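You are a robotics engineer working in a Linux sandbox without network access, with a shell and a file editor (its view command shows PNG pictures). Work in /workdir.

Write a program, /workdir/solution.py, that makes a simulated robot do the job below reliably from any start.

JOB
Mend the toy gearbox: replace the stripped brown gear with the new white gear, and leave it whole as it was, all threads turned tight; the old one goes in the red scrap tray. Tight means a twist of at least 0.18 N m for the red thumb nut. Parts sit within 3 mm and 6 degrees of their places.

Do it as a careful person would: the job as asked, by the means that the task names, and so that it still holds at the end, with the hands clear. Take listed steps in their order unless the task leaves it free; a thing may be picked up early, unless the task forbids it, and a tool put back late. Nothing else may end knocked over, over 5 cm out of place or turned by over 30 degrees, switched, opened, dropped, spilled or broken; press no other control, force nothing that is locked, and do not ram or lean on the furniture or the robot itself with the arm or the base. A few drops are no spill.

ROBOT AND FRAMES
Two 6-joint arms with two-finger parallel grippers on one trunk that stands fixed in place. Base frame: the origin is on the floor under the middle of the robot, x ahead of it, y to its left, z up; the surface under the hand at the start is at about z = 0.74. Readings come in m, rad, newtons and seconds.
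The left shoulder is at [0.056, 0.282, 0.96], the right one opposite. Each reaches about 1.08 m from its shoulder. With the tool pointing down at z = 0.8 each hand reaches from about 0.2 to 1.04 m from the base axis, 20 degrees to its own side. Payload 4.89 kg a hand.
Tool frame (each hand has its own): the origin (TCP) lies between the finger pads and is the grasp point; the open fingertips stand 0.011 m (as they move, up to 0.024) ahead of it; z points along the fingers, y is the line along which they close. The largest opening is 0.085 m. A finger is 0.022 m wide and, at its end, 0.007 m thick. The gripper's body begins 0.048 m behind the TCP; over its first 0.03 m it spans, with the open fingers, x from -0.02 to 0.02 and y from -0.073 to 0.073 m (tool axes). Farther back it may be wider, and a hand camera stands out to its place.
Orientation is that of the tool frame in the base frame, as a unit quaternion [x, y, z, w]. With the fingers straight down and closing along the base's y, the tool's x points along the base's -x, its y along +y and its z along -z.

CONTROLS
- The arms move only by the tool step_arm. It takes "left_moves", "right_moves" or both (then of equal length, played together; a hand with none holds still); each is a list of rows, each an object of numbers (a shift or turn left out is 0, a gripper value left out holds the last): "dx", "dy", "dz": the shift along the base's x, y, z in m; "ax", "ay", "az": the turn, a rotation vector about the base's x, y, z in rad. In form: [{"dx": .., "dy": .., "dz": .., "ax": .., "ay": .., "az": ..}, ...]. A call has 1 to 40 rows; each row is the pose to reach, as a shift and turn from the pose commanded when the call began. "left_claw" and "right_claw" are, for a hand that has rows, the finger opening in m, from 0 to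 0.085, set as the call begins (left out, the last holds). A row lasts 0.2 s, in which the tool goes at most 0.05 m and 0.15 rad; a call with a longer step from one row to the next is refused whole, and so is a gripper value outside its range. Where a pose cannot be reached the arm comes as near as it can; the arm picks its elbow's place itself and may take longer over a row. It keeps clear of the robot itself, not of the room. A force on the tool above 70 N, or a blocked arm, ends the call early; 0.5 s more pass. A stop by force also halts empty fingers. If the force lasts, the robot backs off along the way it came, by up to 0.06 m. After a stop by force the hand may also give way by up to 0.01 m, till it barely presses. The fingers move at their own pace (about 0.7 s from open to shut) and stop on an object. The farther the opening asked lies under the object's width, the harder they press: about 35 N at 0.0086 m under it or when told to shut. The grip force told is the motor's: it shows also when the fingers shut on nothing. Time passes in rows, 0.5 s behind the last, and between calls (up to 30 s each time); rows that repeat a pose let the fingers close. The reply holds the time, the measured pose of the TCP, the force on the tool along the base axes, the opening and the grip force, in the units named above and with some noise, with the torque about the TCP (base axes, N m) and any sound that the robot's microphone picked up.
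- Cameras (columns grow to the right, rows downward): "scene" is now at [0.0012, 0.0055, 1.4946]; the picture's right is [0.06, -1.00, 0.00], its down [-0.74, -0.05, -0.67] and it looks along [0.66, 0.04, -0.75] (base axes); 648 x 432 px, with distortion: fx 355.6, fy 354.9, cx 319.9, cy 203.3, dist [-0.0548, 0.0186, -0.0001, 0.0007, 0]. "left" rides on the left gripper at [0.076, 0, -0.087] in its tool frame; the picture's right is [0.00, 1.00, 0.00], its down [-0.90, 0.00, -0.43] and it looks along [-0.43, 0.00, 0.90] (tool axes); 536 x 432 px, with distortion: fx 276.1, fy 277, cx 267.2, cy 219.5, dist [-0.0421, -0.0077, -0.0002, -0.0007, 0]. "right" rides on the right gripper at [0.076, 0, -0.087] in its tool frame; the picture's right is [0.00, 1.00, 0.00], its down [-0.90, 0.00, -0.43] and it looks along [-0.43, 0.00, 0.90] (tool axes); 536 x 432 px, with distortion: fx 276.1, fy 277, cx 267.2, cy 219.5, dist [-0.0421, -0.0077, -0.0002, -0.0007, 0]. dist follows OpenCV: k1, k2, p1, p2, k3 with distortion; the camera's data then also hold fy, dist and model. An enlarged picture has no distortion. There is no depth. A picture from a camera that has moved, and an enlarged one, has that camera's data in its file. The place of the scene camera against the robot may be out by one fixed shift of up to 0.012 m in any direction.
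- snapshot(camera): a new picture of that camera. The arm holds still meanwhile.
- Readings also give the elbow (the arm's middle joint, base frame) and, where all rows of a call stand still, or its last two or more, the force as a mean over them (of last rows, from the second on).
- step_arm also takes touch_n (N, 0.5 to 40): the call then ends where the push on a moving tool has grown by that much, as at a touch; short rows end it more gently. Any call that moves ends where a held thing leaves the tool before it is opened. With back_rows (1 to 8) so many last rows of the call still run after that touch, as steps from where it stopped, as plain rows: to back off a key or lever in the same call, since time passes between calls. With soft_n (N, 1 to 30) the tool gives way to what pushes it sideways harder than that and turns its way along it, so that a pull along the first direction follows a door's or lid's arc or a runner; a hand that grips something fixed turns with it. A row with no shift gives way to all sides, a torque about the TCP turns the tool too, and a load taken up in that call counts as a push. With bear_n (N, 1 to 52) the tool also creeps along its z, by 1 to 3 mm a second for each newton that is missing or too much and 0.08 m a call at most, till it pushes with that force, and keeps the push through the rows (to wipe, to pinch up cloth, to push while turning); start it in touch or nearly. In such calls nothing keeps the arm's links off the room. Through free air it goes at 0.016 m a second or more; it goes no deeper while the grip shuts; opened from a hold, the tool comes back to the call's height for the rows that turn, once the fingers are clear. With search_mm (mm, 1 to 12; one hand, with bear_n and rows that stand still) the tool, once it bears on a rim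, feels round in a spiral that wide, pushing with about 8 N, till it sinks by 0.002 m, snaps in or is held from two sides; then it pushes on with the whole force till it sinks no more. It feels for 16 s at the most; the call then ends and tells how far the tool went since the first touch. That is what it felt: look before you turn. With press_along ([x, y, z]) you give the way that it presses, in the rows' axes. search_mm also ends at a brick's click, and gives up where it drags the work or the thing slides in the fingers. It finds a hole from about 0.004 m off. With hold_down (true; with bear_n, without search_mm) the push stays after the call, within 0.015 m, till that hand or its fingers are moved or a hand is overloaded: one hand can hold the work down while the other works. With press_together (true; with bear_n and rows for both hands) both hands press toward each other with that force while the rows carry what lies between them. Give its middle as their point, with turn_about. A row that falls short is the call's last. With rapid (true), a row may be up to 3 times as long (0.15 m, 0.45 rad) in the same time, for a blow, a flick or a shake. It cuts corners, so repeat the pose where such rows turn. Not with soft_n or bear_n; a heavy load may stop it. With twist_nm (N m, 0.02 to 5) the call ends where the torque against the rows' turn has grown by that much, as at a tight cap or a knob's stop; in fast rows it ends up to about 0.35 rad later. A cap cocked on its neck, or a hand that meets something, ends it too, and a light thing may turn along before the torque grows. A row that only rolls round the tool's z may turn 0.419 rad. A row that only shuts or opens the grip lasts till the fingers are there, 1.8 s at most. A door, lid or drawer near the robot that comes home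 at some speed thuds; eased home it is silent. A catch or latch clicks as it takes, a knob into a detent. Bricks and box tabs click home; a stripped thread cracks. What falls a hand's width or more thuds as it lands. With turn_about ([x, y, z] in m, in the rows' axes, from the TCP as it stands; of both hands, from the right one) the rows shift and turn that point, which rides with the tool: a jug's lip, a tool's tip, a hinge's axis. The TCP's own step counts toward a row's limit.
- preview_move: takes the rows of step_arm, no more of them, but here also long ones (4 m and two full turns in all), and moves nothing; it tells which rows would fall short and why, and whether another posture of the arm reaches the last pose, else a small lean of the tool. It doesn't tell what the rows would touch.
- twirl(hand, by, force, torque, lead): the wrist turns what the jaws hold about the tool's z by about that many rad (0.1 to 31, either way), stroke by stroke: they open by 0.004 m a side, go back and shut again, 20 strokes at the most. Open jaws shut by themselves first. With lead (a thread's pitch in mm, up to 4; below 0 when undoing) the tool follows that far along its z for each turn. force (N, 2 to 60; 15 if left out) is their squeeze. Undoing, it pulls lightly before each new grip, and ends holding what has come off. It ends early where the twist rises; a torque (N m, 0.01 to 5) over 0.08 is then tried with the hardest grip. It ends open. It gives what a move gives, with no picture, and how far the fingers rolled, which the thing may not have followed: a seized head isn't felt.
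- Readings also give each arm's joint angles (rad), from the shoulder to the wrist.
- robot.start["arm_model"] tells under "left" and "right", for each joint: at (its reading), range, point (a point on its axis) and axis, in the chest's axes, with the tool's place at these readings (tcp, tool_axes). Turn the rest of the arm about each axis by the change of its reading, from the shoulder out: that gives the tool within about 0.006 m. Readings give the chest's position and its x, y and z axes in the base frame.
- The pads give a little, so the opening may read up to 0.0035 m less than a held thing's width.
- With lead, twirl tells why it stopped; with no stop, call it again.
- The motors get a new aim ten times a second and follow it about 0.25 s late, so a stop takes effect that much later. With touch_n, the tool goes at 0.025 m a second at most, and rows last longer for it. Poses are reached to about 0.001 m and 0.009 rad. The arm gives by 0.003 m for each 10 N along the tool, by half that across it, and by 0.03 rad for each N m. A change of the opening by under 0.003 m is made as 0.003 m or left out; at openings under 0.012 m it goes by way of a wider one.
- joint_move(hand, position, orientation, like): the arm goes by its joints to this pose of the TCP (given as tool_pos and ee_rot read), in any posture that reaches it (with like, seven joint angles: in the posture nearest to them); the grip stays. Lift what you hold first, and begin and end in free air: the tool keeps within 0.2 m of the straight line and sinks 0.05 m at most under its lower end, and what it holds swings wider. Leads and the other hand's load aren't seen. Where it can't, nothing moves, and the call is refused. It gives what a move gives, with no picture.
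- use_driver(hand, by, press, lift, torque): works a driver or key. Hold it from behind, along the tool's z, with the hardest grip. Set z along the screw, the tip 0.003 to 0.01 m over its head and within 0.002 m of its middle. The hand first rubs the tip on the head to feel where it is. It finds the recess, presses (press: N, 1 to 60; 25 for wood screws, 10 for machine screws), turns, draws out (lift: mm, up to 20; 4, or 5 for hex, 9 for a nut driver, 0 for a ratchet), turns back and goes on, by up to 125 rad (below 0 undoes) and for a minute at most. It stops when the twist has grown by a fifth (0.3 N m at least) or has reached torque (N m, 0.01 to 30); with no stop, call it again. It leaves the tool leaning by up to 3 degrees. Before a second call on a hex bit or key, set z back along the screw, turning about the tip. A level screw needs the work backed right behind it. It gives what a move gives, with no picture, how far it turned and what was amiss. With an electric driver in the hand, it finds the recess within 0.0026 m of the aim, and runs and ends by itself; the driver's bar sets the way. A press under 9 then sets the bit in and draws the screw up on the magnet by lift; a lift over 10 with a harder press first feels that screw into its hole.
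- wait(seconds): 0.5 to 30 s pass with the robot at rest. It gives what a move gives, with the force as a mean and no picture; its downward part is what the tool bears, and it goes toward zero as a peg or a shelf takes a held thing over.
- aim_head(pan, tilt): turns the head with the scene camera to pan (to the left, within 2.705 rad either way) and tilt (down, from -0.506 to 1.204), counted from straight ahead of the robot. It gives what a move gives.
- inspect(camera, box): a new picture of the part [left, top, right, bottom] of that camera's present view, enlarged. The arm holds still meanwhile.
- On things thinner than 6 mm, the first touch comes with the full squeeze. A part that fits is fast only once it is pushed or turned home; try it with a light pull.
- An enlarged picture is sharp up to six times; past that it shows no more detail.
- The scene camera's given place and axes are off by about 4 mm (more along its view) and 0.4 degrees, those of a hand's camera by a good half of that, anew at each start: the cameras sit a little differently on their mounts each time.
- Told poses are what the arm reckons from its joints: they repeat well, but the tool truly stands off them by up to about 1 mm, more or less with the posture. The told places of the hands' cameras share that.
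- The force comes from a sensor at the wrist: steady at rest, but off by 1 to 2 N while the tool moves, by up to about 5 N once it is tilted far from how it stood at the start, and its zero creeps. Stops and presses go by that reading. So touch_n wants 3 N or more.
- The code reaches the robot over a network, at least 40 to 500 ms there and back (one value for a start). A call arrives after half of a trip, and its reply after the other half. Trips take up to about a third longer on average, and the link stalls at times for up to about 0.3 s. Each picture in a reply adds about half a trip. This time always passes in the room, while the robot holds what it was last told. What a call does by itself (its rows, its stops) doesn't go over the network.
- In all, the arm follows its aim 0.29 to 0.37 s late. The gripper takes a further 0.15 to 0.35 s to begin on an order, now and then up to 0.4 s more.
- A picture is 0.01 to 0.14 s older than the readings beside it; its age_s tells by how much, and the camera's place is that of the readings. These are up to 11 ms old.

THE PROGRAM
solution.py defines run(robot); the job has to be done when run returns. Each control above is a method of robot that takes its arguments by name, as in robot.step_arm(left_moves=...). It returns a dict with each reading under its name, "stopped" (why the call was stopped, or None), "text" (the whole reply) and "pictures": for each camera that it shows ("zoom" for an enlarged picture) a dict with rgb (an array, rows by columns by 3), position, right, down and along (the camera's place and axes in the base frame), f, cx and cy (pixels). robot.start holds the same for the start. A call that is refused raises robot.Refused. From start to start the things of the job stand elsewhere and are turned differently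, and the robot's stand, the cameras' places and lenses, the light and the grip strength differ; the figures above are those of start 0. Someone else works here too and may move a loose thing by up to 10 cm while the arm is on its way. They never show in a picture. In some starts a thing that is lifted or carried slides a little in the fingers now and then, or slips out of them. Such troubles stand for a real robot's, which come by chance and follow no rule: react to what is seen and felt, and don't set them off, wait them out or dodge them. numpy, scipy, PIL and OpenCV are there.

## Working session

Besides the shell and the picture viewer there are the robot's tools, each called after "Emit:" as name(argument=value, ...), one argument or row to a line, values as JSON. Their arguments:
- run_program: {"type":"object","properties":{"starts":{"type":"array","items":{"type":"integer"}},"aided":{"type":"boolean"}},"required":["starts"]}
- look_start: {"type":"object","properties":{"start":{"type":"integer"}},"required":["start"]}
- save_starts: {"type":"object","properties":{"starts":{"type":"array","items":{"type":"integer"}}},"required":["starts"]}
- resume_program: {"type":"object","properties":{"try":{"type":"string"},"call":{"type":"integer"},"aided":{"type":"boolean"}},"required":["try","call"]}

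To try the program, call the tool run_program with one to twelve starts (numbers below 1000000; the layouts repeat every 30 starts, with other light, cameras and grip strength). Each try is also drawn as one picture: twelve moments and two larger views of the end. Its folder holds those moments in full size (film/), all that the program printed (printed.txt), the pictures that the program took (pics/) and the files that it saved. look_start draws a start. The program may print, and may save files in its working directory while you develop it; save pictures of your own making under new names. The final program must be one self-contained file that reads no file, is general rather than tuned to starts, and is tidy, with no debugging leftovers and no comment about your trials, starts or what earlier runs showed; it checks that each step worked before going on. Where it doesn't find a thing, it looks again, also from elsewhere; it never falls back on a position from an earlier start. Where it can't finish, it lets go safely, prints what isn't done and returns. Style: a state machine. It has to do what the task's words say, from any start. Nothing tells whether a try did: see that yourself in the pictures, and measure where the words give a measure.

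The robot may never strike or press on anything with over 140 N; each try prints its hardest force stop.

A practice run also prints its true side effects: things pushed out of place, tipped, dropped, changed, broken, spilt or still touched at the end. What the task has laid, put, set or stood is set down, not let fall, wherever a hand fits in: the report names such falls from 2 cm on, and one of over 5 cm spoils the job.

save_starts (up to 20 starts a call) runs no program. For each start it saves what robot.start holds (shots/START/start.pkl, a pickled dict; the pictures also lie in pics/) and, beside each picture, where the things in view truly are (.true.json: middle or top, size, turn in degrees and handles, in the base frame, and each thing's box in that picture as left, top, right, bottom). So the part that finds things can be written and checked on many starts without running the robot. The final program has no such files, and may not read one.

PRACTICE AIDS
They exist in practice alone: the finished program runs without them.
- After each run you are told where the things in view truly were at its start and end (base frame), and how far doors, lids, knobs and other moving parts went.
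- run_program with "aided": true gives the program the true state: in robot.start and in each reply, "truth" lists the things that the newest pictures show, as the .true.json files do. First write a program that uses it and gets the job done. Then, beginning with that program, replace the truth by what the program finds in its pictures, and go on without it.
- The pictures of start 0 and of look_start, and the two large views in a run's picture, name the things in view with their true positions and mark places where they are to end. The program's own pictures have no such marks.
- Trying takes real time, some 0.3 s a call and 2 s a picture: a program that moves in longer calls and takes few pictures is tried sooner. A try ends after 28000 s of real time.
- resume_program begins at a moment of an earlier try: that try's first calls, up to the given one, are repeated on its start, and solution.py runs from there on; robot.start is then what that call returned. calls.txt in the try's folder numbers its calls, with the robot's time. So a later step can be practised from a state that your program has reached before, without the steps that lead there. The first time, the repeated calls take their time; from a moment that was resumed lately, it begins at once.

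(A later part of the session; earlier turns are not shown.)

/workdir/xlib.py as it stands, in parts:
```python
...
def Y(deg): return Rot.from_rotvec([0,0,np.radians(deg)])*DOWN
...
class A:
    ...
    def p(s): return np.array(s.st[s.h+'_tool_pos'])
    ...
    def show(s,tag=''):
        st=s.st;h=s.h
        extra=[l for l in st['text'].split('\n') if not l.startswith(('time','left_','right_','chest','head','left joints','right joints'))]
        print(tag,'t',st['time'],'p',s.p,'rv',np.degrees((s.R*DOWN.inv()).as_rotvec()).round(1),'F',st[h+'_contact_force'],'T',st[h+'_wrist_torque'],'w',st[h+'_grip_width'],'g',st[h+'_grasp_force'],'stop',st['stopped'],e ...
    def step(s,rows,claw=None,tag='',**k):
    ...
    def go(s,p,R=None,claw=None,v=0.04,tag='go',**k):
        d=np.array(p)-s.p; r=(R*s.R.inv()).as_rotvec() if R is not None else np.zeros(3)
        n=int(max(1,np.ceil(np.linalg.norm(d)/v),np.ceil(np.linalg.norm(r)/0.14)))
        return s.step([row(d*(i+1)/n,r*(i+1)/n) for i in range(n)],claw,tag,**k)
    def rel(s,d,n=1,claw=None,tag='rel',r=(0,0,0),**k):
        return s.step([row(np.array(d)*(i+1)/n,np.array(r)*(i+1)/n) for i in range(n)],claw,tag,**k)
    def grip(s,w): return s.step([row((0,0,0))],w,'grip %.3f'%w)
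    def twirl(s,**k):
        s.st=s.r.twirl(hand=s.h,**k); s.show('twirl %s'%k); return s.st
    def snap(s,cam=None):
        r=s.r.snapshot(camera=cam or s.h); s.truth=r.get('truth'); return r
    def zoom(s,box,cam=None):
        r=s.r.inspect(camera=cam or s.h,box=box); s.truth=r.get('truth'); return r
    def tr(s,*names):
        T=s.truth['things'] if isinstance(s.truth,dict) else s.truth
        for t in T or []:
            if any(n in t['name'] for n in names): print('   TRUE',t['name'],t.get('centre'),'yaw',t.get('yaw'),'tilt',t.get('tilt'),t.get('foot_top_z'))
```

View /workdir/my/a.png

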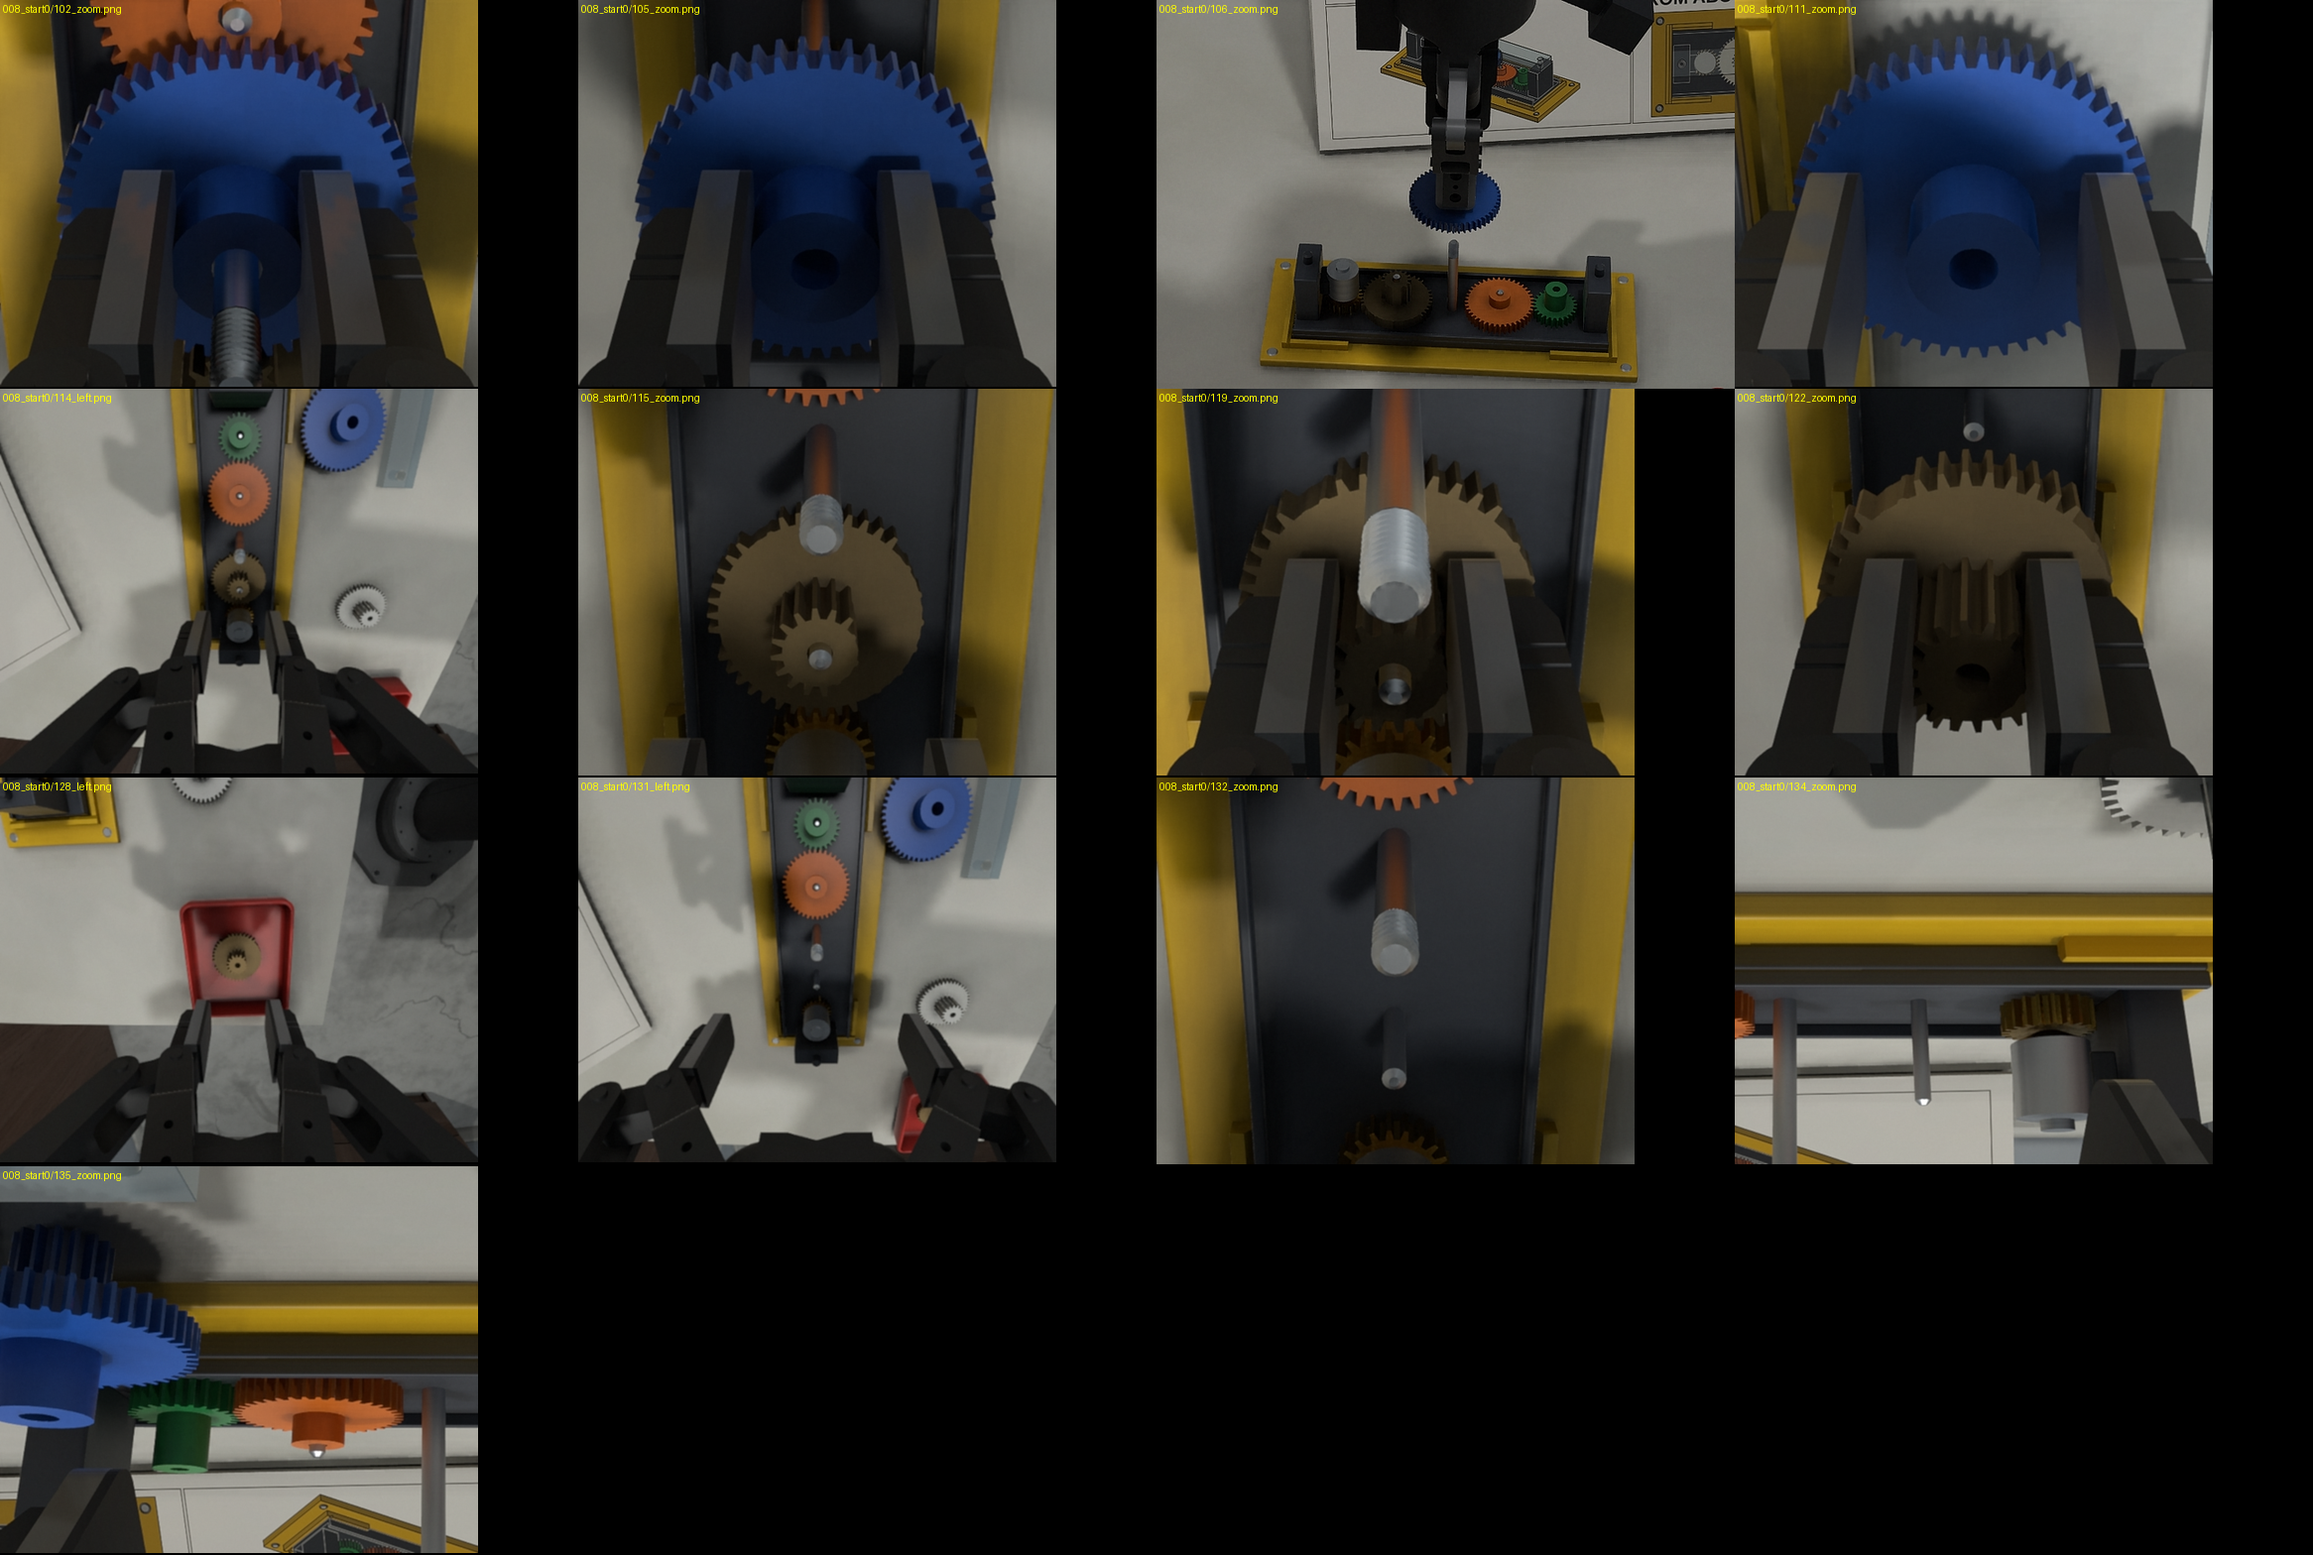

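```bash
cd /workdir; tail -1 runs/008_start0/calls.txt; cat > x5.py <<'E'
def run(robot):
    a=A(robot,'left'); a.st=robot.wait(seconds=0.5)
    a.go([0.63,0.05,0.88],Y(90),claw=0.032)
    a.go([0.615,0.086,0.80],Y(90))
    for d in [(3,0,0)]*4+[(-3,0,0)]*4+[(0,3,0)]*4+[(0,-3,0)]*4:
        a.rel(np.array(d)*1e-4); print('      J',a.st['left_joint angles'])
    for i in range(4): a.go([0.615,0.086,0.80])
    a.go([0.615,0.086,0.772])
    a.grip(0.008)
    a.zoom([200,200,335,310])
    a.rel([0,0,0.09],3)
    a.go([0.722,0.0535,0.86])
    a.go([0.722,0.0535,0.814])
    a.go([0.722,0.0535,0.814])
    a.zoom([200,200,335,310]); a.tr('white','case')
    a.rel([0,0,-0.034],17,touch_n=4)
    a.zoom([200,200,335,310]); a.tr('white','case')
E
cat xlib.py x5.py > solution.py
```

```text
116 341.2 s inspect
```

Emit:
resume_program(
  try="runs/008_start0",
  call=116,
  aided=true,
)

```text
start 0: the program ran to its end; ended at 374 s after 33 calls; force stops 0; side effects: gearbox new is still touched; picture: runs/009_start0/film.png
truly, at the start (base frame, m): gearbox case middle [0.722, 0.02, 0.776], turned -90.0 degrees; new white gear middle [0.615, 0.086, 0.751], turned 137.0 degrees; orange gear middle [0.722, -0.009, 0.759], turned -90.0 degrees; green gear middle [0.722, -0.042, 0.762], turned -90.0 degrees; blue gear middle [0.722, 0.02, 0.768], turned -90.0 degrees; clear bridge middle [0.722, 0.02, 0.791], turned -90.0 degrees; red thumb nut middle [0.722, 0.02, 0.803], turned -90.0 degrees; stripped brown gear middle [0.722, 0.053, 0.763], turned -90.0 degrees; scrap tray top [0.59, 0.222, 0.744], turned -88.0 degrees; red lamp lens middle [0.587, -0.355, 0.747], turned -90.0 degrees; red scrap tray middle [0.59, 0.222, 0.752], turned -88.0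 degrees; green power button middle [0.587, -0.41, 0.752], turned -90.0 degrees; circuit board middle [0.702, -0.345, 0.748], turned 0.0 degrees
truly, at the end (base frame, m): gearbox case middle [0.722, 0.019, 0.776], turned -90.0 degrees; new white gear middle [0.722, 0.053, 0.788], turned 137.0 degrees; orange gear middle [0.722, -0.009, 0.759], turned -90.0 degrees; green gear middle [0.722, -0.042, 0.762], turned -90.0 degrees; blue gear middle [0.66, -0.049, 0.756], turned -88.0 degrees; clear bridge middle [0.612, -0.108, 0.745], turned -90.0 degrees; red thumb nut middle [0.653, -0.137, 0.747], turned 93.0 degrees; stripped brown gear middle [0.591, 0.221, 0.755], turned -90.0 degrees; scrap tray top [0.59, 0.222, 0.744], turned -88.0 degrees; red scrap tray middle [0.59, 0.222, 0.752], turned -88.0 degrees; gearbox leaflet middle [0.996, -0.08, 0.873], turned -82.0 degrees; nine-volt battery middle [0.597, -0.67, 0.748], turned -90.0 degrees; circuit board middle [0.702, -0.345, 0.748], turned 0.0 degrees; handset case middle [0.597, -0.53, 0.748], turned -90.0 degrees; red lamp lens middle [0.587, -0.355, 0.747], turned -90.0 degrees; green power button middle [0.587, -0.41, 0.752], turned -90.0 degrees
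 p [0.6152 0.0859 0.7996] rv [ 0.1 -0.3 89.8] F [0.2, 0.2, 0.3] T [-0.04, 0.03, -0.01] w 0.0325 g 0.1 stop None []
      J [0.335, 0.616, 0.0, 1.698, 2.314, 1.574, 1.904]
rel t 361.7 p [0.6153 0.0859 0.7996] rv [ 0.1 -0.3 89.8] F [0.3, 0.1, 0.3] T [-0.04, 0.03, 0.0] w 0.0325 g 0.1 stop None []
      J [0.335, 0.616, 0.0, 1.698, 2.314, 1.574, 1.904]
go t 362.6 p [0.6144 0.0858 0.8005] rv [ 0.1 -0.3 89.8] F [0.2, -0.2, 0.3] T [0.02, 0.03, -0.01] w 0.0325 g 0.1 stop None []
go t 363.5 p [0.6154 0.0859 0.7996] rv [ 0.1 -0.3 89.8] F [0.4, 0.1, 0.8] T [-0.01, 0.04, -0.01] w 0.0325 g 0.0 stop None []
go t 364.4 p [0.6154 0.0859 0.7997] rv [ 0.1 -0.3 89.8] F [0.4, 0.3, 0.9] T [-0.04, 0.05, -0.02] w 0.0325 g 0.0 stop None []
go t 365.3 p [0.6144 0.0857 0.8006] rv [ 0.1 -0.3 89.8] F [-0.3, 0.4, 1.1] T [-0.06, -0.06, -0.02] w 0.0325 g 0.0 stop None []
go t 366.2 p [0.6152 0.0868 0.7712] rv [ 0.1 -0.1 89.8] F [0.8, -0.2, 1.6] T [0.02, 0.09, 0.0] w 0.0325 g 0.1 stop None []
grip 0.008 t 367.6 p [0.6151 0.0868 0.7711] rv [ 0.1 -0.1 89.8] F [1.1, -0.1, 1.7] T [0.01, 0.15, -0.01] w 0.016 g 23.9 stop None []
rel t 369.1 p [0.6144 0.0868 0.8616] rv [ 0.1 -0.1 89.8] F [1.2, 0.1, 0.6] T [-0.01, 0.16, -0.02] w 0.016 g 23.3 stop None []
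go t 370.4 p [0.7228 0.0536 0.8601] rv [ 0.1 -0.1 89.8] F [0.2, 1.1, 1.3] T [-0.17, 0.01, -0.01] w 0.016 g 23.3 stop None []
go t 371.5 p [0.7218 0.0531 0.8149] rv [ 0.1 -0.3 89.8] F [0.4, 0.6, 1.6] T [-0.1, 0.05, 0.0] w 0.016 g 23.7 stop None []
go t 372.4 p [0.7218 0.0533 0.8133] rv [ 0.1 -0.1 89.8] F [0.1, 0.5, 1.1] T [-0.08, 0.01, 0.0] w 0.016 g 23.6 stop None []
   TRUE gearbox case [0.722, 0.02, 0.776] yaw -90.0 tilt 0 [0.746, 0.807]
   TRUE new white gear [0.722, 0.052, 0.793] yaw 137.0 tilt 0 [0.782, 0.804]
   TRUE handset case [0.597, -0.53, 0.748] yaw -90.0 tilt 0 [0.74, 0.756]
rel t 374.2 p [0.7221 0.0534 0.808 ] rv [ 0.1 -0.1 89.8] F [-0.1, 0.5, 0.5] T [-0.08, -0.03, 0.0] w 0.016 g 24.0 stop stopped in row 5 (left hand): the force on the tool changed by as much as was asked; the commanded pose now lies on the row's line, as far along as the tool got ["stopped in row 5 (left hand): the force on the tool changed by as much as was asked; the commanded pose now lies on the row's line, as far along as the tool got"]
   TRUE gearbox case [0.722, 0.019, 0.776] yaw -90.0 tilt 0 [0.746, 0.807]
   TRUE new white gear [0.722, 0.053, 0.788] yaw 137.0 tilt 0 [0.777, 0.799]
   TRUE handset case [0.597, -0.53, 0.748] yaw -90.0 tilt 0 [0.74, 0.756]
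```

```bash
cd /workdir; cat runs/009_start0/printed.txt | cut -c1-170
```

```text
go t 345.7 p [0.6306 0.0503 0.8798] rv [-0.5 -0.  90. ] F [0.2, 0.5, 0.7] T [-0.09, 0.03, -0.02] w 0.0325 g 0.1 stop None []
go t 347.1 p [0.6153 0.0861 0.8002] rv [ 0.1 -0.3 89.8] F [0.4, 0.1, 1.2] T [-0.02, 0.05, -0.01] w 0.0325 g 0.0 stop None []
rel t 348.0 p [0.6152 0.0859 0.7995] rv [ 0.1 -0.3 89.8] F [0.3, 0.4, 1.1] T [-0.06, 0.03, 0.0] w 0.0325 g 0.1 stop None []
      J [0.335, 0.616, 0.0, 1.698, 2.314, 1.574, 1.904]
rel t 348.9 p [0.6152 0.0859 0.7995] rv [ 0.1 -0.3 89.8] F [0.2, 0.3, 1.1] T [-0.06, 0.02, 0.0] w 0.0325 g 0.1 stop None []
      J [0.335, 0.616, 0.0, 1.698, 2.314, 1.574, 1.904]
rel t 349.8 p [0.6161 0.0858 0.7996] rv [ 0.1 -0.3 89.8] F [0.4, 0.7, 0.7] T [-0.11, 0.04, -0.01] w 0.0325 g 0.1 stop None []
      J [0.335, 0.618, 0.0, 1.695, 2.313, 1.574, 1.902]
rel t 350.7 p [0.6161 0.0858 0.7997] rv [ 0.1 -0.3 89.8] F [0.5, 0.7, 0.9] T [-0.11, 0.06, 0.0] w 0.0325 g 0.1 stop None []
      J [0.335, 0.618, 0.0, 1.695, 2.313, 1.574, 1.902]
rel t 351.6 p [0.6161 0.0858 0.7997] rv [ 0.1 -0.3 89.8] F [0.6, 0.7, 0.8] T [-0.1, 0.07, 0.0] w 0.0325 g 0.1 stop None []
      J [0.335, 0.618, 0.0, 1.695, 2.313, 1.574, 1.902]
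rel t 352.6 p [0.6161 0.0858 0.7997] rv [ 0.1 -0.3 89.8] F [0.4, 0.5, 0.7] T [-0.07, 0.06, -0.01] w 0.0325 g 0.0 stop None []
      J [0.335, 0.618, 0.0, 1.695, 2.313, 1.574, 1.902]
rel t 353.5 p [0.6153 0.0859 0.7996] rv [ 0.1 -0.3 89.8] F [0.4, 0.0, 1.1] T [0.0, 0.06, 0.0] w 0.0325 g 0.0 stop None []
      J [0.335, 0.616, 0.0, 1.698, 2.314, 1.574, 1.904]
rel t 354.4 p [0.6153 0.0859 0.7995] rv [ 0.1 -0.3 89.8] F [0.6, 0.0, 0.9] T [-0.01, 0.08, -0.01] w 0.0325 g 0.0 stop None []
      J [0.335, 0.616, 0.0, 1.698, 2.314, 1.574, 1.904]
rel t 355.3 p [0.6153 0.0859 0.7995] rv [ 0.1 -0.3 89.8] F [0.4, -0.1, 1.0] T [0.0, 0.05, -0.01] w 0.0325 g 0.1 stop None []
      J [0.335, 0.616, 0.0, 1.698, 2.314, 1.574, 1.904]
rel t 356.2 p [0.6153 0.0859 0.7995] rv [ 0.1 -0.3 89.8] F [0.3, -0.1, 0.9] T [0.01, 0.03, -0.01] w 0.0325 g 0.0 stop None []
      J [0.335, 0.616, 0.0, 1.698, 2.314, 1.574, 1.904]
rel t 357.1 p [0.6151 0.0871 0.7994] rv [ 0.1 -0.3 89.8] F [0.2, 0.3, 0.9] T [-0.06, 0.02, -0.01] w 0.0325 g 0.1 stop None []
      J [0.333, 0.614, 0.0, 1.7, 2.314, 1.574, 1.902]
rel t 358.0 p [0.6151 0.0871 0.7994] rv [ 0.1 -0.3 89.8] F [0.1, 0.4, 0.8] T [-0.06, 0.0, 0.0] w 0.0325 g 0.0 stop None []
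      J [0.333, 0.614, 0.0, 1.7, 2.314, 1.574, 1.902]
rel t 358.9 p [0.6151 0.0871 0.7994] rv [ 0.1 -0.3 89.8] F [0.2, 0.6, 0.9] T [-0.09, 0.02, -0.01] w 0.0325 g 0.0 stop None []
      J [0.333, 0.614, 0.0, 1.7, 2.314, 1.574, 1.902]
rel t 359.9 p [0.6151 0.0871 0.7994] rv [ 0.1 -0.3 89.8] F [0.3, 0.3, 0.8] T [-0.05, 0.04, -0.01] w 0.0325 g 0.0 stop None []
      J [0.333, 0.614, 0.0, 1.7, 2.314, 1.574, 1.902]
rel t 360.8 p [0.6152 0.0859 0.7996] rv [ 0.1 -0.3 89.8] F [0.2, 0.2, 0.3] T [-0.04, 0.03, -0.01] w 0.0325 g 0.1 stop None []
      J [0.335, 0.616, 0.0, 1.698, 2.314, 1.574, 1.904]
rel t 361.7 p [0.6153 0.0859 0.7996] rv [ 0.1 -0.3 89.8] F [0.3, 0.1, 0.3] T [-0.04, 0.03, 0.0] w 0.0325 g 0.1 stop None []
      J [0.335, 0.616, 0.0, 1.698, 2.314, 1.574, 1.904]
go t 362.6 p [0.6144 0.0858 0.8005] rv [ 0.1 -0.3 89.8] F [0.2, -0.2, 0.3] T [0.02, 0.03, -0.01] w 0.0325 g 0.1 stop None []
go t 363.5 p [0.6154 0.0859 0.7996] rv [ 0.1 -0.3 89.8] F [0.4, 0.1, 0.8] T [-0.01, 0.04, -0.01] w 0.0325 g 0.0 stop None []
go t 364.4 p [0.6154 0.0859 0.7997] rv [ 0.1 -0.3 89.8] F [0.4, 0.3, 0.9] T [-0.04, 0.05, -0.02] w 0.0325 g 0.0 stop None []
go t 365.3 p [0.6144 0.0857 0.8006] rv [ 0.1 -0.3 89.8] F [-0.3, 0.4, 1.1] T [-0.06, -0.06, -0.02] w 0.0325 g 0.0 stop None []
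go t 366.2 p [0.6152 0.0868 0.7712] rv [ 0.1 -0.1 89.8] F [0.8, -0.2, 1.6] T [0.02, 0.09, 0.0] w 0.0325 g 0.1 stop None []
grip 0.008 t 367.6 p [0.6151 0.0868 0.7711] rv [ 0.1 -0.1 89.8] F [1.1, -0.1, 1.7] T [0.01, 0.15, -0.01] w 0.016 g 23.9 stop None []
rel t 369.1 p [0.6144 0.0868 0.8616] rv [ 0.1 -0.1 89.8] F [1.2, 0.1, 0.6] T [-0.01, 0.16, -0.02] w 0.016 g 23.3 stop None []
go t 370.4 p [0.7228 0.0536 0.8601] rv [ 0.1 -0.1 89.8] F [0.2, 1.1, 1.3] T [-0.17, 0.01, -0.01] w 0.016 g 23.3 stop None []
go t 371.5 p [0.7218 0.0531 0.8149] rv [ 0.1 -0.3 89.8] F [0.4, 0.6, 1.6] T [-0.1, 0.05, 0.0] w 0.016 g 23.7 stop None []
go t 372.4 p [0.7218 0.0533 0.8133] rv [ 0.1 -0.1 89.8] F [0.1, 0.5, 1.1] T [-0.08, 0.01, 0.0] w 0.016 g 23.6 stop None []
   TRUE gearbox case [0.722, 0.02, 0.776] yaw -90.0 tilt 0 [0.746, 0.807]
   TRUE new white gear [0.722, 0.052, 0.793] yaw 137.0 tilt 0 [0.782, 0.804]
   TRUE handset case [0.597, -0.53, 0.748] yaw -90.0 tilt 0 [0.74, 0.756]
rel t 374.2 p [0.7221 0.0534 0.808 ] rv [ 0.1 -0.1 89.8] F [-0.1, 0.5, 0.5] T [-0.08, -0.03, 0.0] w 0.016 g 24.0 stop stopped in row 5 (left hand): the force on the tool 
   TRUE gearbox case [0.722, 0.019, 0.776] yaw -90.0 tilt 0 [0.746, 0.807]
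   TRUE new white gear [0.722, 0.053, 0.788] yaw 137.0 tilt 0 [0.777, 0.799]
   TRUE handset case [0.597, -0.53, 0.748] yaw -90.0 tilt 0 [0.74, 0.756]
```

```bash
cd /workdir; tail -1 runs/009_start0/calls.txt; cat > x6.py <<'E'
def run(robot):
    a=A(robot,'left'); a.st=robot.wait(seconds=0.5)
    for i in range(4):
        dz=0.780-a.p[2]
        a.rel([0,0,dz],max(1,int(-dz/0.0025)),touch_n=6)
        a.zoom([200,200,335,310]); a.tr('white','case')
        if a.p[2]<0.7845: break
    a.grip(0.03)
    a.rel([0,0,0.05],3)
    a.zoom([200,150,335,260]); a.tr('white','case')
    a.rel([0,0,0.03],3)
    a.go([0.66,-0.0495,0.86],claw=0.032)
    a.go([0.66,-0.0495,0.7905])
    a.rel([0,0,-0.003])
    a.grip(0.010)
    a.rel([0,0,0.09],3)
    a.go([0.722,0.0195,0.863])
    a.rel([0,0,-0.003])
    a.zoom([200,200,335,310]); a.tr('blue','case')
    for i in range(5):
        dz=0.796-a.p[2]
        a.rel([0,0,dz],max(1,int(-dz/0.0025)),touch_n=5)
        a.zoom([200,200,335,310]); a.tr('blue','white','orange','case')
        if a.p[2]<0.8: break
E
cat xlib.py x6.py > solution.py
```

```text
149 374.3 s inspect
```

Emit:
resume_program(
  try="runs/009_start0",
  call=149,
  aided=true,
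)

```text
start 0: the program ran to its end; ended at 401 s after 21 calls; force stops 0; side effects: gearbox blue is still touched; picture: runs/010_start0/film.png
truly, at the start (base frame, m): gearbox case middle [0.722, 0.02, 0.776], turned -90.0 degrees; new white gear middle [0.615, 0.086, 0.751], turned 137.0 degrees; orange gear middle [0.722, -0.009, 0.759], turned -90.0 degrees; green gear middle [0.722, -0.042, 0.762], turned -90.0 degrees; blue gear middle [0.722, 0.02, 0.768], turned -90.0 degrees; clear bridge middle [0.722, 0.02, 0.791], turned -90.0 degrees; red thumb nut middle [0.722, 0.02, 0.803], turned -90.0 degrees; stripped brown gear middle [0.722, 0.053, 0.763], turned -90.0 degrees; scrap tray top [0.59, 0.222, 0.744], turned -88.0 degrees; red lamp lens middle [0.587, -0.355, 0.747], turned -90.0 degrees; red scrap tray middle [0.59, 0.222, 0.752], turned -88.0 degrees; green power button middle [0.587, -0.41, 0.752], turned -90.0 degrees; circuit board middle [0.702, -0.345, 0.748], turned 0.0 degrees
truly, at the end (base frame, m): gearbox case middle [0.722, 0.019, 0.776], turned -90.0 degrees; new white gear middle [0.722, 0.053, 0.763], turned 137.0 degrees; orange gear middle [0.723, -0.009, 0.759], turned -90.0 degrees; green gear middle [0.722, -0.042, 0.762], turned -90.0 degrees; blue gear middle [0.722, 0.019, 0.768], turned -88.0 degrees; clear bridge middle [0.612, -0.108, 0.745], turned -90.0 degrees; red thumb nut middle [0.653, -0.137, 0.747], turned 93.0 degrees; stripped brown gear middle [0.591, 0.221, 0.755], turned -90.0 degrees; scrap tray top [0.59, 0.222, 0.744], turned -88.0 degrees; red scrap tray middle [0.59, 0.222, 0.752], turned -88.0 degrees; gearbox leaflet middle [0.996, -0.08, 0.873], turned -82.0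 degrees; circuit board middle [0.702, -0.345, 0.748], turned 0.0 degrees; nine-volt battery middle [0.597, -0.67, 0.748], turned -90.0 degrees; red lamp lens middle [0.587, -0.355, 0.747], turned -90.0 degrees; handset case middle [0.597, -0.53, 0.748], turned -90.0 degrees; green power button middle [0.587, -0.41, 0.752], turned -90.0 degrees
7, -0.53, 0.748] yaw -90.0 tilt 0 [0.74, 0.756]
rel t 394.7 p [0.7225 0.0193 0.8427] rv [ 0.1 -0.1 89.8] F [1.0, 0.8, 1.1] T [-0.12, 0.13, 0.01] w 0.018 g 23.5 stop stopped in row 9 (left hand): the force on the tool changed by as much as was asked; the commanded pose now lies on the row's line, as far along as the tool got ["stopped in row 9 (left hand): the force on the tool changed by as much as was asked; the commanded pose now lies on the row's line, as far along as the tool got"]
   TRUE gearbox case [0.722, 0.019, 0.776] yaw -90.0 tilt 0 [0.746, 0.807]
   TRUE new white gear [0.722, 0.053, 0.763] yaw 137.0 tilt 0 [0.752, 0.774]
   TRUE orange gear [0.723, -0.009, 0.759] yaw -90.0 tilt 0 [0.752, 0.766]
   TRUE blue gear [0.723, 0.019, 0.812] yaw -88.0 tilt 0 [0.796, 0.829]
   TRUE handset case [0.597, -0.53, 0.748] yaw -90.0 tilt 0 [0.74, 0.756]
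rel t 396.1 p [0.7226 0.0193 0.8424] rv [ 0.1 -0.1 89.8] F [-0.4, -0.1, 0.2] T [0.01, -0.08, 0.0] w 0.018 g 24.1 stop stopped in row 3 (left hand): the force on the tool changed by as much as was asked; the commanded pose now lies on the row's line, as far along as the tool got ["stopped in row 3 (left hand): the force on the tool changed by as much as was asked; the commanded pose now lies on the row's line, as far along as the tool got"]
   TRUE gearbox case [0.722, 0.019, 0.776] yaw -90.0 tilt 0 [0.746, 0.807]
   TRUE new white gear [0.722, 0.053, 0.763] yaw 137.0 tilt 0 [0.752, 0.774]
   TRUE orange gear [0.723, -0.009, 0.759] yaw -90.0 tilt 0 [0.752, 0.766]
   TRUE blue gear [0.723, 0.019, 0.812] yaw -88.0 tilt 0 [0.796, 0.829]
   TRUE handset case [0.597, -0.53, 0.748] yaw -90.0 tilt 0 [0.74, 0.756]
rel t 400.7 p [0.7224 0.0191 0.7989] rv [ 0.1 -0.1 89.8] F [-0.4, 0.4, 1.4] T [-0.06, -0.03, 0.0] w 0.018 g 24.3 stop stopped in row 18 (left hand): the force on the tool changed by as much as was asked; the commanded pose now lies on the row's line, as far along as the tool got ["stopped in row 18 (left hand): the force on the tool changed by as much as was asked; the commanded pose now lies on the row's line, as far along as the tool got"]
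   TRUE gearbox case [0.722, 0.019, 0.776] yaw -90.0 tilt 0 [0.746, 0.807]
   TRUE new white gear [0.722, 0.053, 0.763] yaw 137.0 tilt 0 [0.752, 0.774]
   TRUE orange gear [0.723, -0.009, 0.759] yaw -90.0 tilt 0 [0.752, 0.766]
   TRUE blue gear [0.722, 0.019, 0.769] yaw -88.0 tilt 0 [0.752, 0.785]
   TRUE handset case [0.597, -0.53, 0.748] yaw -90.0 tilt 0 [0.74, 0.756]
```

```bash
cd /workdir; cat runs/010_start0/printed.txt | grep -v handset | cut -c1-170
```

```text
rel t 378.6 p [0.7221 0.0536 0.7832] rv [ 0.1 -0.1 89.8] F [0.0, 0.0, 2.0] T [0.01, 0.04, 0.0] w 0.016 g 23.7 stop stopped in row 11 (left hand): the force on the tool ch
   TRUE gearbox case [0.722, 0.019, 0.776] yaw -90.0 tilt 0 [0.746, 0.807]
   TRUE new white gear [0.722, 0.053, 0.763] yaw 137.0 tilt 0 [0.752, 0.774]
grip 0.030 t 380.1 p [0.7221 0.0536 0.7831] rv [ 0.1 -0.1 89.8] F [0.4, 0.1, 0.9] T [-0.02, 0.05, 0.0] w 0.0299 g 0.0 stop None []
rel t 381.4 p [0.7222 0.0534 0.833 ] rv [ 0.1 -0.3 89.8] F [0.8, 1.1, 0.6] T [-0.16, 0.1, -0.02] w 0.0299 g 0.1 stop None []
   TRUE gearbox case [0.722, 0.019, 0.776] yaw -90.0 tilt 0 [0.746, 0.807]
   TRUE new white gear [0.722, 0.053, 0.763] yaw 137.0 tilt 0 [0.752, 0.774]
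rel t 382.9 p [0.722  0.0535 0.8627] rv [ 0.1 -0.1 89.8] F [0.6, 0.5, 0.9] T [-0.07, 0.07, -0.02] w 0.0299 g 0.2 stop None []
go t 384.5 p [ 0.6602 -0.0495  0.8609] rv [ 0.1 -0.3 89.8] F [0.0, -0.2, 0.7] T [0.02, 0.0, -0.02] w 0.0328 g 0.0 stop None []
go t 385.6 p [ 0.6593 -0.0496  0.7895] rv [ 0.3 -0.3 89.8] F [-0.2, 0.1, 1.3] T [-0.02, -0.03, -0.01] w 0.0328 g 0.1 stop None []
rel t 386.5 p [ 0.6595 -0.0492  0.7868] rv [ 0.1 -0.1 89.8] F [0.2, 0.5, 1.3] T [-0.08, 0.02, 0.0] w 0.0328 g 0.2 stop None []
grip 0.010 t 388.6 p [ 0.6595 -0.0492  0.7869] rv [ 0.1 -0.1 89.8] F [0.1, 0.5, 1.2] T [-0.08, -0.01, 0.0] w 0.018 g 23.6 stop None []
rel t 389.9 p [ 0.6598 -0.0491  0.8773] rv [ 0.1 -0.1 89.8] F [0.1, -0.1, 0.4] T [0.0, 0.01, -0.02] w 0.018 g 23.6 stop None []
go t 391.2 p [0.7223 0.0193 0.8631] rv [ 0.1 -0.1 89.8] F [0.1, 0.3, 1.0] T [-0.06, 0.0, -0.01] w 0.018 g 24.2 stop None []
rel t 392.1 p [0.7223 0.0194 0.86  ] rv [ 0.1 -0.1 89.8] F [0.2, 0.2, -0.1] T [-0.03, 0.01, -0.01] w 0.018 g 24.4 stop None []
   TRUE gearbox case [0.722, 0.019, 0.776] yaw -90.0 tilt 0 [0.746, 0.807]
   TRUE blue gear [0.722, 0.019, 0.83] yaw -88.0 tilt 0 [0.813, 0.846]
rel t 394.7 p [0.7225 0.0193 0.8427] rv [ 0.1 -0.1 89.8] F [1.0, 0.8, 1.1] T [-0.12, 0.13, 0.01] w 0.018 g 23.5 stop stopped in row 9 (left hand): the force on the tool c
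   TRUE gearbox case [0.722, 0.019, 0.776] yaw -90.0 tilt 0 [0.746, 0.807]
   TRUE new white gear [0.722, 0.053, 0.763] yaw 137.0 tilt 0 [0.752, 0.774]
   TRUE orange gear [0.723, -0.009, 0.759] yaw -90.0 tilt 0 [0.752, 0.766]
   TRUE blue gear [0.723, 0.019, 0.812] yaw -88.0 tilt 0 [0.796, 0.829]
rel t 396.1 p [0.7226 0.0193 0.8424] rv [ 0.1 -0.1 89.8] F [-0.4, -0.1, 0.2] T [0.01, -0.08, 0.0] w 0.018 g 24.1 stop stopped in row 3 (left hand): the force on the tool 
   TRUE gearbox case [0.722, 0.019, 0.776] yaw -90.0 tilt 0 [0.746, 0.807]
   TRUE new white gear [0.722, 0.053, 0.763] yaw 137.0 tilt 0 [0.752, 0.774]
   TRUE orange gear [0.723, -0.009, 0.759] yaw -90.0 tilt 0 [0.752, 0.766]
   TRUE blue gear [0.723, 0.019, 0.812] yaw -88.0 tilt 0 [0.796, 0.829]
rel t 400.7 p [0.7224 0.0191 0.7989] rv [ 0.1 -0.1 89.8] F [-0.4, 0.4, 1.4] T [-0.06, -0.03, 0.0] w 0.018 g 24.3 stop stopped in row 18 (left hand): the force on the tool
   TRUE gearbox case [0.722, 0.019, 0.776] yaw -90.0 tilt 0 [0.746, 0.807]
   TRUE new white gear [0.722, 0.053, 0.763] yaw 137.0 tilt 0 [0.752, 0.774]
   TRUE orange gear [0.723, -0.009, 0.759] yaw -90.0 tilt 0 [0.752, 0.766]
   TRUE blue gear [0.722, 0.019, 0.769] yaw -88.0 tilt 0 [0.752, 0.785]
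```

```bash
cd /workdir; tail -1 runs/010_start0/calls.txt; sed -i "s/'stop',st\['stopped'\],extra)/'stop',(st['stopped'] or '')[:150],[e for e in extra if not e.startswith('stopped')])/" xlib.py; cat > x7.py <<'E'
def run(robot):
    a=A(robot,'left'); a.st=robot.wait(seconds=0.5)
    a.grip(0.03)
    a.rel([0,0,0.07],5)
    a.go([0.612,-0.108,0.86],claw=0.036)
    a.go([0.612,-0.108,0.81])
    a.snap();a.zoom([200,150,335,260])
    a.go([0.612,-0.108,0.768])
    a.rel([0,0,-0.003])
    a.grip(0.014)
    a.rel([0,0,0.09],3)
    a.go([0.722,0.019,0.855])
    a.go([0.722,0.019,0.840])
    a.rel([0,0,-0.003])
    a.snap(); a.tr('bridge','case')
    for i in range(5):
        dz=0.808-a.p[2]
        a.rel([0,0,dz],max(1,int(-dz/0.0025)),touch_n=5)
        a.snap(); a.tr('bridge','case')
        if a.p[2]<0.812: break
    a.grip(0.036)
    a.rel([0,0,0.05],3)
    a.go([0.653,-0.137,0.86],claw=0.04)
    a.go([0.653,-0.137,0.769])
    a.rel([0,0,-0.003])
    a.grip(0.018)
    a.rel([0,0,0.09],3)
    a.go([0.722,0.019,0.855])
    a.go([0.722,0.019,0.840])
    a.rel([0,0,-0.003])
    a.zoom([200,200,335,310]); a.tr('nut','case')
    a.rel([0,0,-0.015],8,touch_n=5)
    a.zoom([200,200,335,310]); a.tr('nut','case')
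    for i in range(4):
        st=a.twirl(by=18,force=15,lead=1.0,torque=0.25)
        a.zoom([200,200,335,310]); a.tr('nut','case')
        if st['stopped']: break
    print(st['text'])
E
cat xlib.py x7.py > solution.py
```

```text
170 400.9 s inspect
```

Emit:
resume_program(
  try="runs/010_start0",
  call=170,
  aided=true,
)

```text
start 0: the program ran to its end; ended at 469 s after 32 calls; force stops 0; side effects: none; picture: runs/011_start0/film.png
truly, at the start (base frame, m): gearbox case middle [0.722, 0.02, 0.776], turned -90.0 degrees; new white gear middle [0.615, 0.086, 0.751], turned 137.0 degrees; orange gear middle [0.722, -0.009, 0.759], turned -90.0 degrees; green gear middle [0.722, -0.042, 0.762], turned -90.0 degrees; blue gear middle [0.722, 0.02, 0.768], turned -90.0 degrees; clear bridge middle [0.722, 0.02, 0.791], turned -90.0 degrees; red thumb nut middle [0.722, 0.02, 0.803], turned -90.0 degrees; stripped brown gear middle [0.722, 0.053, 0.763], turned -90.0 degrees; scrap tray top [0.59, 0.222, 0.744], turned -88.0 degrees; red lamp lens middle [0.587, -0.355, 0.747], turned -90.0 degrees; red scrap tray middle [0.59, 0.222, 0.752], turned -88.0 degrees; green power button middle [0.587, -0.41, 0.752], turned -90.0 degrees; circuit board middle [0.702, -0.345, 0.748], turned 0.0 degrees
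truly, at the end (base frame, m): gearbox case middle [0.748, 0.0, 0.779], turned 141.0 degrees; new white gear middle [0.773, -0.022, 0.766], turned 7.0 degrees; orange gear middle [0.725, 0.017, 0.762], turned 140.0 degrees; green gear middle [0.7, 0.038, 0.765], turned 140.0 degrees; blue gear middle [0.747, 0.0, 0.771], turned 142.0 degrees; clear bridge middle [0.749, 0.002, 0.793], turned 141.0 degrees; red thumb nut middle [0.75, 0.002, 0.811], turned 22.0 degrees; stripped brown gear middle [0.591, 0.221, 0.755], turned -90.0 degrees; scrap tray top [0.59, 0.222, 0.744], turned -88.0 degrees; red scrap tray middle [0.59, 0.222, 0.752], turned -88.0 degrees; gearbox leaflet middle [0.996, -0.08, 0.873], turned -82.0 degrees; circuit board middle [0.702, -0.345, 0.748], turned 0.0 degrees; nine-volt battery middle [0.597, -0.67, 0.748], turned -90.0 degrees; red lamp lens middle [0.587, -0.355, 0.747], turned -90.0 degrees; handset case middle [0.597, -0.53, 0.748], turned -90.0 degrees; green power button middle [0.587, -0.41, 0.752], turned -90.0 degrees
-0.1, 1.0] T [0.01, 0.02, -0.02] w 0.026 g 28.0 stop  []
go t 431.5 p [0.7224 0.0191 0.8555] rv [ 0.1 -0.1 89.8] F [-0.3, -0.5, 0.6] T [0.07, -0.06, -0.01] w 0.026 g 27.2 stop  []
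go t 432.4 p [0.7216 0.0179 0.8399] rv [ 0.1 -0.1 89.8] F [-0.1, 0.2, 0.8] T [-0.04, -0.02, 0.0] w 0.026 g 27.9 stop  []
rel t 433.3 p [0.7217 0.0183 0.8364] rv [ 0.1 -0.1 89.8] F [-0.2, -0.1, 1.2] T [0.01, -0.04, 0.0] w 0.026 g 26.9 stop  []
   TRUE gearbox case [0.722, 0.019, 0.776] yaw -90.0 tilt 0 [0.746, 0.807]
   TRUE red thumb nut [0.722, 0.018, 0.817] yaw 93.0 tilt 0 [0.81, 0.824]
   TRUE handset case [0.597, -0.53, 0.748] yaw -90.0 tilt 0 [0.74, 0.756]
rel t 435.2 p [0.7218 0.0187 0.8317] rv [ 0.4 -0.4 89.8] F [0.9, 1.0, -1.2] T [-0.02, 0.12, -0.02] w 0.026 g 27.7 stop stopped in row 5 (left hand): the force on the tool changed by as much as was asked; the commanded pose now lies on the row's line, as far along as th []
   TRUE gearbox case [0.722, 0.019, 0.78] yaw -90.0 tilt 1 [0.748, 0.813]
   TRUE red thumb nut [0.722, 0.018, 0.813] yaw 93.0 tilt 1 [0.805, 0.82]
   TRUE handset case [0.597, -0.53, 0.748] yaw -90.0 tilt 0 [0.74, 0.756]
twirl {'by': 18, 'force': 15, 'lead': 1.0, 'torque': 0.25} t 469.0 p [0.7224 0.0202 0.8288] rv [0.  0.1 9.8] F [0.2, 0.5, 0.6] T [-0.06, 0.01, 0.0] w 0.0 g 28.4 stop the grip shut on nothing ['fingers rolled: 7.679', 'strokes: 3']
   TRUE gearbox case [0.748, 0.0, 0.779] yaw 141.0 tilt 6 [0.746, 0.812]
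   TRUE red thumb nut [0.75, 0.002, 0.811] yaw 22.0 tilt 6 [0.802, 0.819]
   TRUE handset case [0.597, -0.53, 0.748] yaw -90.0 tilt 0 [0.74, 0.756]
time: 469.0
left_tool_pos: [0.7224, 0.0202, 0.8288]
left_ee_rot: [-0.085, 0.996, 0.0, -0.001]
left_contact_force: [0.2, 0.5, 0.6]
left_mean force: [0.08, 0.44, 0.64]
left_wrist_torque: [-0.06, 0.01, 0.0]
left_grip_width: 0.0
left_grasp_force: 28.4
left_joint angles: [0.368, 0.826, 0.0, 1.213, 2.039, 1.569, 0.539]
left_elbow: [0.3489, 0.3009, 1.248]
right_tool_pos: [0.35, -0.6502, 1.0499]
right_ee_rot: [0.001, 1.0, 0.0, 0.0]
right_contact_force: [-0.4, 0.0, -0.8]
right_mean force: [-0.22, -0.09, -0.67]
right_wrist_torque: [0.01, -0.06, -0.01]
right_grip_width: 0.0852
right_grasp_force: 0.1
right_joint angles: [-1.04, -0.337, 0.0, 2.084, 1.747, 1.571, -1.04]
right_elbow: [-0.0049, -0.295, 1.3611]
chest position: [0.0001, 0.0001, 0.9601]
chest axes: [[1.0, 0.0, 0.0], [0.0, 1.0, 0.0], [0.0, 0.0, 1.0]]
head pan, tilt: [0.063, 0.843]
fingers rolled: 7.679
strokes: 3
stopped: the grip shut on nothing
```

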